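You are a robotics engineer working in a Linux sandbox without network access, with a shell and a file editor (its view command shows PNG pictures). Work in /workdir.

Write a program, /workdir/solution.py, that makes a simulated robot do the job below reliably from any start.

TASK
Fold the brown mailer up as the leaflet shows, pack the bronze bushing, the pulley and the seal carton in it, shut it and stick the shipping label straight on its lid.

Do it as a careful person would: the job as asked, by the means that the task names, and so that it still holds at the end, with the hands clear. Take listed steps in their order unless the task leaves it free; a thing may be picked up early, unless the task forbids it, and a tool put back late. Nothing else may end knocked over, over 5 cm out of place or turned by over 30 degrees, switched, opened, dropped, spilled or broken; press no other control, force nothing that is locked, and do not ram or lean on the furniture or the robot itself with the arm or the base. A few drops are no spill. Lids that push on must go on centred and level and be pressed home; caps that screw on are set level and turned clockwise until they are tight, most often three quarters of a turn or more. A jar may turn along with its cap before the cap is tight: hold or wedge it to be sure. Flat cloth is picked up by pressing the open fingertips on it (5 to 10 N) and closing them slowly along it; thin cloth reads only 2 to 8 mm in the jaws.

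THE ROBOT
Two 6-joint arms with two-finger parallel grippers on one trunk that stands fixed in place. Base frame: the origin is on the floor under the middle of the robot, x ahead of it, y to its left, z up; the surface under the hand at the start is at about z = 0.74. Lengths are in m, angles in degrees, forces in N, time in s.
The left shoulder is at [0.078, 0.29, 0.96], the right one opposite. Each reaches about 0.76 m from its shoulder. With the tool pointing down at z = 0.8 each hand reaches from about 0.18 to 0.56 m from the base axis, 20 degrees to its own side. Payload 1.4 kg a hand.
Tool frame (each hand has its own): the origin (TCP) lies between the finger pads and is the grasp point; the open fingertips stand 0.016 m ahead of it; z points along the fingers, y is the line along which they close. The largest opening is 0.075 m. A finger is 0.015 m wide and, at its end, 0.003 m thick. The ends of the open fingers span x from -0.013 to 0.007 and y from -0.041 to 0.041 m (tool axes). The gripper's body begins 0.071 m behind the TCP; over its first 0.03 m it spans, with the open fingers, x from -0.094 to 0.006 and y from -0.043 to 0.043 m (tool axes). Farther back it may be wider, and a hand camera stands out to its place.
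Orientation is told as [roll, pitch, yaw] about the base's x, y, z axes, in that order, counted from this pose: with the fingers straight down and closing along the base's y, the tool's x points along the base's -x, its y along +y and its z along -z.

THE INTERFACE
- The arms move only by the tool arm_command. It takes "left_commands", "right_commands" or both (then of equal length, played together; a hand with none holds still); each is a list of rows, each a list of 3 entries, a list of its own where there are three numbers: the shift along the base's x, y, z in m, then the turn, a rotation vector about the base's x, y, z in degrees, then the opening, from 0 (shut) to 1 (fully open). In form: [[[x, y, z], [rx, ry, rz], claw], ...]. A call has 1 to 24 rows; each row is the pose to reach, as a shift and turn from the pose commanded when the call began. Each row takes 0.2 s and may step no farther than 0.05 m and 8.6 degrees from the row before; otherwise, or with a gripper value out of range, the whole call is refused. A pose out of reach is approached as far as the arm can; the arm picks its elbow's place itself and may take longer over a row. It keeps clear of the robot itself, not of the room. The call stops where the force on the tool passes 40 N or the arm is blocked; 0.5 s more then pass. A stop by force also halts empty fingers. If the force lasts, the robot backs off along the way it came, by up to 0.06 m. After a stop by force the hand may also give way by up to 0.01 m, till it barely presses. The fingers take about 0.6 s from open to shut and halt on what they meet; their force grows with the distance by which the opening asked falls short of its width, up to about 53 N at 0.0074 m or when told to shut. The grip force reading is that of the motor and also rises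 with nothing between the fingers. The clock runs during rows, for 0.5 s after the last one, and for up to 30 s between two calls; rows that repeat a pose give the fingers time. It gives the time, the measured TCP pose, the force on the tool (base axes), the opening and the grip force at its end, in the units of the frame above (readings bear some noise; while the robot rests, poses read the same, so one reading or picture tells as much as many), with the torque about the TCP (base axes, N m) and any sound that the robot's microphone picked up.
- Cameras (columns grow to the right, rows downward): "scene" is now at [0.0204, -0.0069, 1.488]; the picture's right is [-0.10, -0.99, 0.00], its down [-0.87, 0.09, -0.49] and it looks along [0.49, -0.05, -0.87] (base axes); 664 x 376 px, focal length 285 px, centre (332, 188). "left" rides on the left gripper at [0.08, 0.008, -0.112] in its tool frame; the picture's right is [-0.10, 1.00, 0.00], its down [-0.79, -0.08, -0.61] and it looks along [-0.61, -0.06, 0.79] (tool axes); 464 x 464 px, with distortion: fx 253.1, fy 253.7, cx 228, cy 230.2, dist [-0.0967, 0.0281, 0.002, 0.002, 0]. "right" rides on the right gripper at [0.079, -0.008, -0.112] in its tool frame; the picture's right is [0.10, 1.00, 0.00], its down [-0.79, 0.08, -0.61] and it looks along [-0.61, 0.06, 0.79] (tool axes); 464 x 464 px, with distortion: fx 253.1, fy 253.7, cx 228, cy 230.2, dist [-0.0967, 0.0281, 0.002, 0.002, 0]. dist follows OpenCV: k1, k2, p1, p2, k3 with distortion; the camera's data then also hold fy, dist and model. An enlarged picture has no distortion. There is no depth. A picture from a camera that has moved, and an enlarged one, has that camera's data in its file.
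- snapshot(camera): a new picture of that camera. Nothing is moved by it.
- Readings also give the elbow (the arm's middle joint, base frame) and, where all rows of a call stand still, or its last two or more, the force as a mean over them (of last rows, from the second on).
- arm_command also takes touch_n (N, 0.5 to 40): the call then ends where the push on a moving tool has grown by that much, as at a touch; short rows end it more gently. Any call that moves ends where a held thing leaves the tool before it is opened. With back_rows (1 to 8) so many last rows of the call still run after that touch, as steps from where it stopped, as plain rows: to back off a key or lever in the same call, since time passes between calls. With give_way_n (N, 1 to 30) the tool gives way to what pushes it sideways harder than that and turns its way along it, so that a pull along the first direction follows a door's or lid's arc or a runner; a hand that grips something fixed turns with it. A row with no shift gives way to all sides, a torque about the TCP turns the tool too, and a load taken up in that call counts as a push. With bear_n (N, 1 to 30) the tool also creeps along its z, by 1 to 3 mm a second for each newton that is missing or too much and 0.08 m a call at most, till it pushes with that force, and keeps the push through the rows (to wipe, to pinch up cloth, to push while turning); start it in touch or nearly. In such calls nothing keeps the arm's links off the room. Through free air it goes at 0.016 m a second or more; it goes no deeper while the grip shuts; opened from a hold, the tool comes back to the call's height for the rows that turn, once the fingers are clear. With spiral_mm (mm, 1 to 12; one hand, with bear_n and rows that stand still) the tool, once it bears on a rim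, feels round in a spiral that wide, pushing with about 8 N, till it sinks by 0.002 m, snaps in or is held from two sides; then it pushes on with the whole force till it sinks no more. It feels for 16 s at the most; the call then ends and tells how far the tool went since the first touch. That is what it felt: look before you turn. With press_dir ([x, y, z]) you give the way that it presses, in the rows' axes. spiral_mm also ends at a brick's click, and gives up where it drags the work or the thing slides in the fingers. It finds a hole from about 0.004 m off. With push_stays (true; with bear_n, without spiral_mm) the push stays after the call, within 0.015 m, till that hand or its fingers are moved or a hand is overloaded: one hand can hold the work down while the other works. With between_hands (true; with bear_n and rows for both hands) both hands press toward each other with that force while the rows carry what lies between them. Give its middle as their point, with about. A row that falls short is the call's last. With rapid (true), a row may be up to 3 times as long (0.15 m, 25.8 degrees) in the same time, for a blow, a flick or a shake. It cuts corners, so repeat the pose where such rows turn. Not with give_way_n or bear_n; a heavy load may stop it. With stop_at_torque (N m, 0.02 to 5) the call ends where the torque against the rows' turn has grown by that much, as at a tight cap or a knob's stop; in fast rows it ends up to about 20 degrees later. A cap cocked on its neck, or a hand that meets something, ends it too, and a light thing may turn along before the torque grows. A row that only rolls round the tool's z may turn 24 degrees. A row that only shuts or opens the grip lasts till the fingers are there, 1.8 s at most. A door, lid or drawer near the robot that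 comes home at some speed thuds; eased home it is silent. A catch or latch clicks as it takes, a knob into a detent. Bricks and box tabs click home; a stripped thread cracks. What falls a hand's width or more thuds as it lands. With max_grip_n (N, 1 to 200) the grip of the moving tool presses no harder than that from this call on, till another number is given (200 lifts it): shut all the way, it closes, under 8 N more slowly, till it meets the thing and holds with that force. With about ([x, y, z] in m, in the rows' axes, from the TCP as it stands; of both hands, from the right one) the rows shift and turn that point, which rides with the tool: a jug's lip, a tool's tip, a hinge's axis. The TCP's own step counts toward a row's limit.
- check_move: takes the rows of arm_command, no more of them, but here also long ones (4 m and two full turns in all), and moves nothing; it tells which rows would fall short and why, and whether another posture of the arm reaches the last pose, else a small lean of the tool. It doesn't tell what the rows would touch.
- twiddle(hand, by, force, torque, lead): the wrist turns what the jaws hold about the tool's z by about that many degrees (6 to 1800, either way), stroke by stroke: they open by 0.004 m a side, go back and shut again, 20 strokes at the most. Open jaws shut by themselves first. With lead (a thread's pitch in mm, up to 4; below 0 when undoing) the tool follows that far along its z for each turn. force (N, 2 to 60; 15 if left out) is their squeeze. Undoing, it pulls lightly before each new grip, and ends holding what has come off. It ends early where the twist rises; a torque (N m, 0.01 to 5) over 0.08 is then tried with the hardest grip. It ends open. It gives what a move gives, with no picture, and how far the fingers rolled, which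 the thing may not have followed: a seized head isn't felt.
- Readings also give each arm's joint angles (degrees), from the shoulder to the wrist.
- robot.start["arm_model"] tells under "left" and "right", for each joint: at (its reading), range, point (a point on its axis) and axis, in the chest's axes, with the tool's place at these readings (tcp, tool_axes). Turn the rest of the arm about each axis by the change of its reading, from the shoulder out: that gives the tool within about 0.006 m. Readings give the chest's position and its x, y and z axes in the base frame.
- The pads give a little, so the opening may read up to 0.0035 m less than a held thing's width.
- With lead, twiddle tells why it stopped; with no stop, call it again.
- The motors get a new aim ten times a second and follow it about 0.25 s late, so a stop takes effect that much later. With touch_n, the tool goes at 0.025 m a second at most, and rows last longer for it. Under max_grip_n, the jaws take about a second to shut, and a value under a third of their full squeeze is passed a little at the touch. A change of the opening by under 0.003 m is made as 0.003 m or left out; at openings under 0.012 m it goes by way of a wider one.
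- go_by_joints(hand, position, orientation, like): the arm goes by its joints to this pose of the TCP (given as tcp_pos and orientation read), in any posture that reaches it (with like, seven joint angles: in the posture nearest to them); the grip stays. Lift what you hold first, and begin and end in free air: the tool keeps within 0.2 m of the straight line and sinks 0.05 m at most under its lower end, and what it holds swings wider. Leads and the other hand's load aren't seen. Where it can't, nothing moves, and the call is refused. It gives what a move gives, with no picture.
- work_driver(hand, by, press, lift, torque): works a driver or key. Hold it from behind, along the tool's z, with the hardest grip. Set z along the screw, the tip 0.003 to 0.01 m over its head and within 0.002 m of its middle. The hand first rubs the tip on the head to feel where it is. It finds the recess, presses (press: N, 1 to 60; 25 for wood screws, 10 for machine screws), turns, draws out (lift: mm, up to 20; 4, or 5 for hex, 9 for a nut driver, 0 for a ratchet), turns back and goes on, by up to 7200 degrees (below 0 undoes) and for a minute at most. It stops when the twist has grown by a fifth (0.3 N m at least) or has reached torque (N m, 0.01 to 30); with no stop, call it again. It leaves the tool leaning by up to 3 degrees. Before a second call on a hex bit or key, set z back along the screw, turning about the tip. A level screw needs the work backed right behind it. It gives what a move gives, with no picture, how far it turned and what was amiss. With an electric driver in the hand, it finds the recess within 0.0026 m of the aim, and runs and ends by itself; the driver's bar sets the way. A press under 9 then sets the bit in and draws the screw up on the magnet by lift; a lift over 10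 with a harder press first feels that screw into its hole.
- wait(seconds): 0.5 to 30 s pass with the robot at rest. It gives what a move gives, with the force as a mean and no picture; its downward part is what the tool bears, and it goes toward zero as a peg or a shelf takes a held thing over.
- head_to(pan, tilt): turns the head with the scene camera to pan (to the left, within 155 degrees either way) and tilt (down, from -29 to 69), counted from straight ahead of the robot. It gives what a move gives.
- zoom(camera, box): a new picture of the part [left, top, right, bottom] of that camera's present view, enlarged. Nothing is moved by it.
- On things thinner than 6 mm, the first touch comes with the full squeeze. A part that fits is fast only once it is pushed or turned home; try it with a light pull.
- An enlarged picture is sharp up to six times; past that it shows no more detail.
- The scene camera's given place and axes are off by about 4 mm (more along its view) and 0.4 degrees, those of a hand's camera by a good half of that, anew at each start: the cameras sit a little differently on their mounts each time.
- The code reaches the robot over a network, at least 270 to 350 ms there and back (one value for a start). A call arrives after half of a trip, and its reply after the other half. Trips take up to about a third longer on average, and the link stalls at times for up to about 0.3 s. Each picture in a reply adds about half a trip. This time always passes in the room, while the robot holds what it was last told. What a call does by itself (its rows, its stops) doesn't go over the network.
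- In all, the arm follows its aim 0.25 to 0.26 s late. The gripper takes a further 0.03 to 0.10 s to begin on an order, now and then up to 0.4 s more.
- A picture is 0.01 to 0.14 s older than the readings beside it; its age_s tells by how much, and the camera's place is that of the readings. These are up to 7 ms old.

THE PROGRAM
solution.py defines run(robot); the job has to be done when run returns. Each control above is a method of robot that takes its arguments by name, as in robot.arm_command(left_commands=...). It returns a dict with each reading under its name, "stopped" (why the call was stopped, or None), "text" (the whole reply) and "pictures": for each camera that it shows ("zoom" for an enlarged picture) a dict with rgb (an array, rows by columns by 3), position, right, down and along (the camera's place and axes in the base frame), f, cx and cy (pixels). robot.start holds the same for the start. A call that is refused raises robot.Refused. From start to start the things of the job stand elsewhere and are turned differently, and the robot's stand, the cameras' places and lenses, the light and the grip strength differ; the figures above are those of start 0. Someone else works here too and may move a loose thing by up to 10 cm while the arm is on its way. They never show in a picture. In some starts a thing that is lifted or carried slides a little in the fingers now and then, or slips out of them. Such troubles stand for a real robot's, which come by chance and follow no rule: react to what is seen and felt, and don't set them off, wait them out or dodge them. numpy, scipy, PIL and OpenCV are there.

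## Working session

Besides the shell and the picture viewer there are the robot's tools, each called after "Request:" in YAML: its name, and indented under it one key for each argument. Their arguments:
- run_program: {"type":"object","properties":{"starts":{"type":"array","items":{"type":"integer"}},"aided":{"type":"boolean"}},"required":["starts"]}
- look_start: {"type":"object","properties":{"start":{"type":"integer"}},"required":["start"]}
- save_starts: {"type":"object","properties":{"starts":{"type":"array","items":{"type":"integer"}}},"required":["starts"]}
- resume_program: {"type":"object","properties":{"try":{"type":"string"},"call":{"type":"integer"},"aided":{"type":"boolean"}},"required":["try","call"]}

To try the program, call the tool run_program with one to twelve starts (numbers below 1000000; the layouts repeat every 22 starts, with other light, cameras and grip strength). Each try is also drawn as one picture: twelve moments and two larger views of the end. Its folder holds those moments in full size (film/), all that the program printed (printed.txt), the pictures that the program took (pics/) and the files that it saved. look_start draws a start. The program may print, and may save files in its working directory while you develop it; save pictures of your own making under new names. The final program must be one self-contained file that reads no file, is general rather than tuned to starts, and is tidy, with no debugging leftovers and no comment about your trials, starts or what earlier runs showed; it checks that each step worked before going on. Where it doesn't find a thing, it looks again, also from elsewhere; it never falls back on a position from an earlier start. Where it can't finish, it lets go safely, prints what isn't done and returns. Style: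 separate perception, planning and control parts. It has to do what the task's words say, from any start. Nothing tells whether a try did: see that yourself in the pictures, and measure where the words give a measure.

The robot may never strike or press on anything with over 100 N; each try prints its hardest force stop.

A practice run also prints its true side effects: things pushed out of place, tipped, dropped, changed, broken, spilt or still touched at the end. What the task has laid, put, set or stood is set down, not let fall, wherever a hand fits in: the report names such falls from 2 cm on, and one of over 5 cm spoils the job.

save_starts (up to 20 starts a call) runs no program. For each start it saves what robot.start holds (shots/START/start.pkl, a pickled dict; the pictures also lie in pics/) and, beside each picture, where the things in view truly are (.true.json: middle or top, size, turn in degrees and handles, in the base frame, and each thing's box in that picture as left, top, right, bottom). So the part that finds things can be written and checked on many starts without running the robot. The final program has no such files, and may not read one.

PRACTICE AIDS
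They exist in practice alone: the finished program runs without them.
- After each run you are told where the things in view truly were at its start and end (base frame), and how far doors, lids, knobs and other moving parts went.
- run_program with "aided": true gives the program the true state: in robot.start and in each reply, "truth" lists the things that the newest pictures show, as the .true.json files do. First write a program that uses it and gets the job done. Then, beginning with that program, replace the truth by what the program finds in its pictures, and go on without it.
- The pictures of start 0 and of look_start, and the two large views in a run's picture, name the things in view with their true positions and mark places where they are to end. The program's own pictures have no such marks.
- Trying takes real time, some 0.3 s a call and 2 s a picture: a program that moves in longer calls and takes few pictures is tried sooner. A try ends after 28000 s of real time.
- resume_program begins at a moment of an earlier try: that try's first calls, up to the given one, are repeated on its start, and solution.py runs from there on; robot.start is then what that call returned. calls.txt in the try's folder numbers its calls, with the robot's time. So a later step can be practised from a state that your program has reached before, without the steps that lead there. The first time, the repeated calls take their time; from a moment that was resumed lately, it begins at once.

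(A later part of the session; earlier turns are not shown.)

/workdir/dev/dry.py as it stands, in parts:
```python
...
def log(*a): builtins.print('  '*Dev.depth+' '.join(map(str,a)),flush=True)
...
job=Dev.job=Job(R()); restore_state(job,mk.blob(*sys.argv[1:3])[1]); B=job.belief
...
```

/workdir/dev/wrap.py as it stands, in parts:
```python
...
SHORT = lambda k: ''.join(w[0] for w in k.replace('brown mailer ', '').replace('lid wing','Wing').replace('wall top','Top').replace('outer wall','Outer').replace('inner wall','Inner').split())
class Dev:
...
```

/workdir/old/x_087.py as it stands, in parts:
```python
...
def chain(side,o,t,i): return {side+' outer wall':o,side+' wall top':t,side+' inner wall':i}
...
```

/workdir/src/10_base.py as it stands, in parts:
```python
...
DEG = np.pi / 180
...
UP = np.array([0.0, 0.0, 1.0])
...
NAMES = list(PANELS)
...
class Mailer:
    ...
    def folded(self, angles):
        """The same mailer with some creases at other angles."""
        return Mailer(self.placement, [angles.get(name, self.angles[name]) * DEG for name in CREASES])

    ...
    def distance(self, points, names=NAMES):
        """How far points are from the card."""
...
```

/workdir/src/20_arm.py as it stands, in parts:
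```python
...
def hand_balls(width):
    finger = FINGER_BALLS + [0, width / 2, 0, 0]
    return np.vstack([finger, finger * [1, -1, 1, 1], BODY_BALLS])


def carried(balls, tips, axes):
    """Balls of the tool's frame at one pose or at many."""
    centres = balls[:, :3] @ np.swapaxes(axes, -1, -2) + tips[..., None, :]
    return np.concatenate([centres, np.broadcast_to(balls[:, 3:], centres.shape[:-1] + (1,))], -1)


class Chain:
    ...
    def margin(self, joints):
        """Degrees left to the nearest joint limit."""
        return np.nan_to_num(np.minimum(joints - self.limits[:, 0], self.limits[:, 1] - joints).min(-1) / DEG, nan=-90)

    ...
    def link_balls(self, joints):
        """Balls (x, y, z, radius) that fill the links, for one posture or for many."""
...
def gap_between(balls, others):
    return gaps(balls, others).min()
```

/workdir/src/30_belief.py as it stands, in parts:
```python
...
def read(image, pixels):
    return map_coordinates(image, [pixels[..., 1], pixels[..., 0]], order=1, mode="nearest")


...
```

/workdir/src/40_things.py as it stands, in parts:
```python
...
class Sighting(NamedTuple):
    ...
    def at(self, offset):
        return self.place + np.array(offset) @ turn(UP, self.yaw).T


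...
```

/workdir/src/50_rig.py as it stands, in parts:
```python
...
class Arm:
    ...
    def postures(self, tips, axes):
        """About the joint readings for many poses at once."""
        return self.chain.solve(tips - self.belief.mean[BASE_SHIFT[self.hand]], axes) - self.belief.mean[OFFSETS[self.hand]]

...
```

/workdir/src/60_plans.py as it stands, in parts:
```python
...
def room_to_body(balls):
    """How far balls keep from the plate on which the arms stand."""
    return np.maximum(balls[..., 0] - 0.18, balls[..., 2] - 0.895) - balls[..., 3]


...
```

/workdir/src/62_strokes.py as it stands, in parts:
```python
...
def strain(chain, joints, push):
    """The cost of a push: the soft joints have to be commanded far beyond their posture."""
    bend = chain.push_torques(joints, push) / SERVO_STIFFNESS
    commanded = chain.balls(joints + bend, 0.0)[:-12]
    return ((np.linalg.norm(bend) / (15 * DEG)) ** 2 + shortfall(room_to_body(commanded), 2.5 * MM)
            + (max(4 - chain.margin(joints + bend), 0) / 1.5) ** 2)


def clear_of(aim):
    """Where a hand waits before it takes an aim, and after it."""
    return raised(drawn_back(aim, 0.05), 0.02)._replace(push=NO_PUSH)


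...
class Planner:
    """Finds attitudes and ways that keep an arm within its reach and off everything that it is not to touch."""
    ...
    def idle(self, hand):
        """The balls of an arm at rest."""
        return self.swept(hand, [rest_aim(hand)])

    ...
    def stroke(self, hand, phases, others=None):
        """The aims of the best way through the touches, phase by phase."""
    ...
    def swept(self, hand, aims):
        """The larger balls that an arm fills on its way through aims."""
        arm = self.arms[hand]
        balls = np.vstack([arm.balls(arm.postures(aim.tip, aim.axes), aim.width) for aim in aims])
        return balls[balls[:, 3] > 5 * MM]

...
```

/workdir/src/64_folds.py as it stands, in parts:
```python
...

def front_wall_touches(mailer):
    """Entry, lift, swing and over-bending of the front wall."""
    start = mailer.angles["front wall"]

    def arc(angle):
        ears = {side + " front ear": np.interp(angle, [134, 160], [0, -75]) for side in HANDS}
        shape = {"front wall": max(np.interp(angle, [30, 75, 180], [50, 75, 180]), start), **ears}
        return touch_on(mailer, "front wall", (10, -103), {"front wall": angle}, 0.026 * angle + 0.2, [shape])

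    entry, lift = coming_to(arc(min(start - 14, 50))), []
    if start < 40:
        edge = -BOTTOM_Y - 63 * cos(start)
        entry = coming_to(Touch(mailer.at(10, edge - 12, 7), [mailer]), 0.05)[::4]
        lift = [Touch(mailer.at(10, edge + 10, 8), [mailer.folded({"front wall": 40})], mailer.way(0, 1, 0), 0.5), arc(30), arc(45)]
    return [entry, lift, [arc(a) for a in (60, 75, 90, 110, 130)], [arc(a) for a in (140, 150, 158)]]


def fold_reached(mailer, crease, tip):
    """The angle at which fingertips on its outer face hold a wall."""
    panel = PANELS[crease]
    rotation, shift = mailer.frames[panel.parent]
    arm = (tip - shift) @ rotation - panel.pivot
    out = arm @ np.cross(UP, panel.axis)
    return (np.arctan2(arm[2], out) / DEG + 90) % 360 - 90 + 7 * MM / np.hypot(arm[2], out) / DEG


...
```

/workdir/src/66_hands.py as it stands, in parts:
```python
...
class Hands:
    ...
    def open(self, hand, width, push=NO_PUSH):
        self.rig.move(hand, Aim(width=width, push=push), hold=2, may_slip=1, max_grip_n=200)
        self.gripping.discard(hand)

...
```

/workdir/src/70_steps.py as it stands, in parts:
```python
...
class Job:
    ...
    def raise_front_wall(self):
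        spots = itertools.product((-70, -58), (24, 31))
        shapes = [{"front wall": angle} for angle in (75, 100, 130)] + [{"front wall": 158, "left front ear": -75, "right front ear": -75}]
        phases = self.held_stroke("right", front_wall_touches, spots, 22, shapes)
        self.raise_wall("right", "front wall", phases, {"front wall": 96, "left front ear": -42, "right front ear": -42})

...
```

```bash
cd /workdir && cat > tmp/h1.py <<'E'
_h=Planner.hold
def hold(s,hand,places,force,mailers,others):
    a=_h(s,hand,places,force,mailers,others); M=mailers[0]; arm=s.arms[hand]
    log('angles',{SHORT(k):round(v) for k,v in M.angles.items() if abs(v)>2})
    log('tip',np.round((a.tip-M.origin)@M.axes*1e3),'z',np.round(a.axes[:,2]@M.axes,2).tolist(),'x',np.round(a.axes[:,0]@M.axes,2).tolist())
    for tag,aim in (('hold',a),('clear',clear_of(a))):
        q=arm.postures(aim.tip,aim.axes); B=np.vstack([carried(hand_balls(0.),aim.tip,aim.axes),arm.chain.link_balls(q)])
        for m in (mailers[0],mailers[-1]):
            d={n:(m.distance(B[:,:3],[n])-B[:,3]) for n in NAMES}
            log(tag,{SHORT(n):(round(v.min()*1e3),int(v.argmin())) for n,v in d.items() if v.min()<.025})
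        log('body %.0f'%(room_to_body(B[:-12]).min()*1e3),'others %.0f'%(gap_between(B,others)*1e3),'strain %.1f'%strain(arm.chain,q,-force*UP),'q',np.round(q/DEG),'margin',arm.chain.margin(q))
    sys.exit()
Planner.hold=hold
E
for a in "114_start22 227" "114_start21 240" "114_start31 228"; do python3 dev/dry.py $a 2 "$(cat tmp/h1.py)"; done
```

```text
#227 == folding the front and back walls (0 s)
#227 > the front wall
  cost left 21 hold<hold
  angles {'fw': 17, 'bw': 95, 'l': -21, 'tf': 22, 'lbe': -40, 'rbe': -41}
  tip [-69.  25.   5.] z [0.77, 0.31, -0.56] x [0.4, -0.92, 0.04]
  hold {'b': (0, 3), 'bw': (4, 52), 'l': (20, 58), 'lbe': (4, 64), 'lO': (4, 15), 'lT': (13, 81), 'lI': (11, 73), 'lW': (7, 74)}
  hold {'b': (0, 3), 'fw': (4, 20), 'bw': (4, 52), 'l': (20, 58), 'lfe': (5, 20), 'lbe': (4, 64), 'lO': (4, 15), 'lT': (13, 81), 'lI': (11, 73), 'lW': (7, 74)}
  body 17 others 36 strain 2.7 q [ 11.  48. 153. -73.  67.  77.] margin 15.128218534282555
  clear {}
  clear {'lfe': (14, 0)}
  body -2 others 53 strain 119.1 q [  6.  31. 165. -65.  63.  74.] margin 10.234166098245028
#240 == folding the front and back walls (0 s)
#240 > the front wall
  cost left 105 hold<hold
  angles {'fw': 21, 'bw': 94, 'l': -15, 'tf': 23, 'lbe': -35, 'rbe': -36}
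  tip [-68.  24.   5.] z [0.76, 0.21, -0.62] x [0.39, -0.9, 0.17]
  hold {'b': (0, 3), 'bw': (3, 52), 'l': (18, 58), 'lbe': (-4, 64), 'lO': (4, 15), 'lT': (14, 31), 'lI': (10, 73), 'lW': (3, 78)}
  hold {'b': (0, 3), 'fw': (2, 20), 'bw': (3, 52), 'l': (18, 58), 'lfe': (5, 20), 'lbe': (-4, 64), 'lO': (4, 15), 'lT': (14, 31), 'lI': (10, 73), 'lW': (3, 78)}
  body 2 others 22 strain 31.0 q [ 12.  44. 158. -73.  66.  84.] margin 14.539093814334628
  clear {'lW': (20, 60)}
  clear {'lfe': (18, 0), 'lW': (20, 60)}
  body 15 others 37 strain 154.3 q [  6.  23. 168. -59.  62.  79.] margin 7.373851892364497
#228 == folding the front and back walls (0 s)
#228 > the front wall
  cost left 142 hold<hold
  angles {'fw': 21, 'bw': 109, 'l': -25, 'tf': 42, 'lbe': -37, 'rbe': -40}
  tip [-68.  24.   5.] z [0.72, 0.25, -0.65] x [0.48, -0.85, 0.21]
  hold {'b': (0, 3), 'bw': (0, 52), 'l': (10, 57), 'lbe': (-3, 60), 'lO': (4, 15), 'lT': (13, 31), 'lI': (10, 69), 'lW': (-5, 78)}
  hold {'b': (0, 3), 'fw': (0, 20), 'bw': (0, 52), 'l': (10, 57), 'lfe': (2, 20), 'lbe': (-3, 60), 'lO': (4, 15), 'lT': (13, 31), 'lI': (10, 69), 'lW': (-5, 78)}
  body -1 others 43 strain 43.8 q [ 14.  42. 159. -72.  71.  95.] margin 16.10266256755452
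  clear {'bw': (19, 36), 'lbe': (20, 36), 'lW': (9, 55)}
  clear {'bw': (19, 36), 'lfe': (17, 0), 'lbe': (20, 36), 'lW': (9, 55)}
  body 13 others 68 strain 100.2 q [ 10.  19. 169. -58.  67.  92.] margin 6.280324842547306
```

```bash
cd /workdir && cat > tmp/h2.py <<'E'
def front_wall_touches_at(X):
    import inspect
    src=open('/workdir/src/64_folds.py').read(); src=src[src.index('def front_wall_touches'):src.index('def fold_reached')].replace('(10, ','(%d, '%X)
    d={}; exec(src,globals(),d); return d['front_wall_touches']
P=job.planner; M=job.mailer
shapes = [{"front wall": angle} for angle in (20, 75, 100, 130)] + [{"front wall": 158, "left front ear": -75, "right front ear": -75}]
for X in (10,35,55):
  aims=sum(P.stroke('right',front_wall_touches_at(X)(M),P.idle('left')),[]); others=P.swept('right',aims)
  for give in ({"lid":-45,"back wall":88},):
    ms=[M.folded({**give,**f}) for f in shapes]
    Dev.tell=-1
    a=P.hold('left',[M.at(x,y,2.8) for x in (-65,-45,-25) for y in (24,31)],22,ms,others); arm=P.arms['left']; Dev.tell=99
    log('X',X,'tip',np.round((a.tip-M.origin)@M.axes*1e3),'z',np.round(a.axes[:,2]@M.axes,2).tolist(),'x',np.round(a.axes[:,0]@M.axes,2).tolist())
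    for tag,aim in (('hold',a),('clear',clear_of(a))):
        q=arm.postures(aim.tip,aim.axes); B=np.vstack([carried(hand_balls(0.),aim.tip,aim.axes),arm.chain.link_balls(q)])
        m=M.folded(shapes[-1]) if tag=='hold' else M
        d={n:(m.distance(B[:,:3],[n])-B[:,3]) for n in NAMES}
        log('  ',tag,{SHORT(n):round(v.min()*1e3) for n,v in d.items() if v.min()<.025},'body %.0f'%(room_to_body(B[:-12]).min()*1e3),'others %.0f'%(gap_between(B,others)*1e3),'strain %.1f'%strain(arm.chain,q,-22*UP*(tag=='hold')),'q',np.round(q/DEG))
sys.exit()
E
(python3 dev/dry.py 114_start22 227 2 "$(cat tmp/h2.py)" > tmp/o1.txt &  python3 dev/dry.py 114_start21 240 2 "$(cat tmp/h2.py)" > tmp/o2.txt; wait); cat tmp/o1.txt tmp/o2.txt
```

```text
cost left 72 hold<<module>
X 10 tip [-60.  25.   8.] z [0.7, 0.12, -0.7] x [-0.62, -0.36, -0.69]
   hold {'b': 0, 'fw': 4, 'bw': -3, 'l': -12, 'tf': 20, 'lfe': 5, 'lbe': 0, 'lO': 19, 'lI': 23, 'lW': -12} body 69 others 15 strain 2.3 q [ 20.  30. 142. -32.  67.  -8.]
   clear {'bw': 21, 'l': 13, 'tf': 15, 'lbe': 21, 'lW': 8} body 54 others 27 strain 0.0 q [ 16.  12. 148. -18.  65. -11.]
cost left 28 hold<<module>
X 35 tip [-64.  32.   5.] z [0.71, 0.37, -0.6] x [0.52, -0.85, 0.08]
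   hold {'b': 0, 'fw': 2, 'bw': -1, 'l': 17, 'lfe': 2, 'lbe': 0, 'lO': 6, 'lT': 15, 'lI': 13, 'lW': 2} body 17 others 36 strain 2.8 q [ 14.  46. 153. -70.  75.  85.]
   clear {'lW': 22} body 5 others 61 strain 0.0 q [ 11.  27. 165. -62.  72.  83.]
cost left 19 hold<<module>
X 55 tip [-60.  26.   7.] z [0.63, 0.18, -0.75] x [-0.67, -0.37, -0.65]
   hold {'b': 0, 'fw': 4, 'bw': -1, 'l': -11, 'tf': 16, 'lfe': 6, 'lbe': 1, 'lO': 20, 'lW': -14} body 73 others 31 strain 1.5 q [ 23.  28. 140. -26.  74.  -6.]
   clear {'bw': 24, 'l': 15, 'tf': 14, 'lbe': 22, 'lW': 16} body 51 others 47 strain 0.0 q [ 20.  10. 145. -12.  73.  -8.]
cost left 162 hold<<module>
X 10 tip [-24.  23.   3.] z [-0.05, -0.06, -1.0] x [-0.99, 0.14, 0.04]
   hold {'b': 0, 'fw': 5, 'bw': -3, 'l': -14, 'tf': -8, 'lW': 0, 'rbe': 17, 'rW': 1} body 175 others 1 strain 0.3 q [ 37.  51.  84.  45.  89. -28.]
   clear {'bw': 19, 'l': -11, 'tf': -11, 'rW': 4} body 179 others 22 strain 0.0 q [ 37.  45.  78.  58.  89. -29.]
cost left 54 hold<<module>
X 35 tip [-61.  24.   8.] z [0.76, -0.01, -0.65] x [-0.65, 0.01, -0.76]
   hold {'b': 0, 'fw': 5, 'bw': -1, 'l': -11, 'tf': 17, 'lfe': 7, 'lbe': 1, 'lO': 19, 'lI': 12, 'lW': -14} body 36 others 23 strain 3.1 q [ 21.  27. 150. -43.  62. -26.]
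   clear {'bw': 18, 'l': 20, 'tf': 20, 'lbe': 19, 'lW': 2} body 59 others 53 strain 0.0 q [ 15.   7. 154. -24.  58. -32.]
cost left 33 hold<<module>
X 55 tip [-60.  24.   8.] z [0.76, 0.03, -0.65] x [-0.64, 0.16, -0.75]
   hold {'b': 0, 'fw': 4, 'bw': 5, 'l': 1, 'tf': 23, 'lfe': 5, 'lbe': 6, 'lO': 18, 'lI': 12, 'lW': -12} body 23 others 23 strain 3.4 q [ 23.  27. 153. -48.  66. -33.]
   clear {'bw': 21, 'l': 25, 'lbe': 22, 'lW': 6} body 55 others 63 strain 0.0 q [ 18.   5. 158. -29.  62. -37.]
```

```bash
cd /workdir && sed -i 's/for X in (10,35,55)/for X in (-60,-45,-25)/; s/for give in ({"lid":-45,"back wall":88},)/for give in ({},)/; s/for x in (-65,-45,-25) for y in (24,31)/for x in (-122,-108) for y in (20,28)/' tmp/h2.py && (python3 dev/dry.py 114_start22 227 2 "$(cat tmp/h2.py)" > tmp/o1.txt &  python3 dev/dry.py 114_start21 240 2 "$(cat tmp/h2.py)" > tmp/o2.txt; wait); cat tmp/o1.txt tmp/o2.txt
```

```text
cost left 2 hold<<module>
X -60 tip [-120.   21.    5.] z [0.65, 0.04, -0.76] x [0.17, -0.98, 0.1]
   hold {'b': 24, 'lbe': 20, 'lO': 0, 'lT': 14, 'lI': 16, 'lW': 15} body 46 others 45 strain 1.4 q [  1.  33. 145. -23.  56.  52.]
   clear {} body 28 others 60 strain 0.0 q [ -5.  15. 147.  -4.  53.  45.]
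cost left 2 hold<<module>
X -45 tip [-120.   20.    5.] z [0.62, 0.06, -0.78] x [0.29, -0.94, 0.15]
   hold {'b': 24, 'lbe': 24, 'lO': 0, 'lT': 13, 'lI': 15, 'lW': 15} body 53 others 45 strain 1.4 q [  2.  32. 146. -23.  59.  60.]
   clear {} body 34 others 67 strain 0.0 q [ -3.  14. 149.  -4.  57.  54.]
cost left 2 hold<<module>
X -25 tip [-120.   21.    5.] z [0.65, 0.04, -0.76] x [0.17, -0.98, 0.1]
   hold {'b': 24, 'lbe': 20, 'lO': 0, 'lT': 14, 'lI': 16, 'lW': 15} body 46 others 43 strain 1.4 q [  1.  33. 145. -23.  56.  52.]
   clear {} body 28 others 62 strain 0.0 q [ -5.  15. 147.  -4.  53.  45.]
cost left 2 hold<<module>
X -60 tip [-120.   27.    5.] z [0.68, -0.05, -0.73] x [0.12, -0.98, 0.18]
   hold {'b': 25, 'lbe': 12, 'lO': 0, 'lT': 13, 'lI': 13, 'lW': 16} body 48 others 72 strain 1.5 q [ -0.  32. 147. -26.  53.  51.]
   clear {} body 33 others 88 strain 0.0 q [ -8.  15. 148.  -4.  50.  42.]
cost left 2 hold<<module>
X -45 tip [-119.   19.    5.] z [0.62, -0.01, -0.78] x [0.27, -0.93, 0.23]
   hold {'b': 24, 'lbe': 19, 'lO': 0, 'lT': 12, 'lI': 13, 'lW': 15} body 46 others 47 strain 1.5 q [  3.  29. 151. -27.  59.  62.]
   clear {} body 34 others 69 strain 0.0 q [ -4.  10. 152.  -5.  56.  55.]
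cost left 2 hold<<module>
X -25 tip [-119.   19.    5.] z [0.62, -0.01, -0.78] x [0.27, -0.93, 0.23]
   hold {'b': 24, 'lbe': 19, 'lO': 0, 'lT': 12, 'lI': 13, 'lW': 15} body 46 others 46 strain 1.5 q [  3.  29. 151. -27.  59.  62.]
   clear {} body 34 others 57 strain 0.0 q [ -4.  10. 152.  -5.  56.  55.]
```

```bash
cd /workdir && wc -l src/*
```

```text
   251 src/10_base.py
   171 src/20_arm.py
   195 src/30_belief.py
   199 src/35_edges.py
   171 src/37_shape.py
   118 src/40_things.py
   289 src/50_rig.py
   148 src/55_eyes.py
   215 src/60_plans.py
   235 src/62_strokes.py
   556 src/64_folds.py
   131 src/66_hands.py
   642 src/70_steps.py
  3321 total
```

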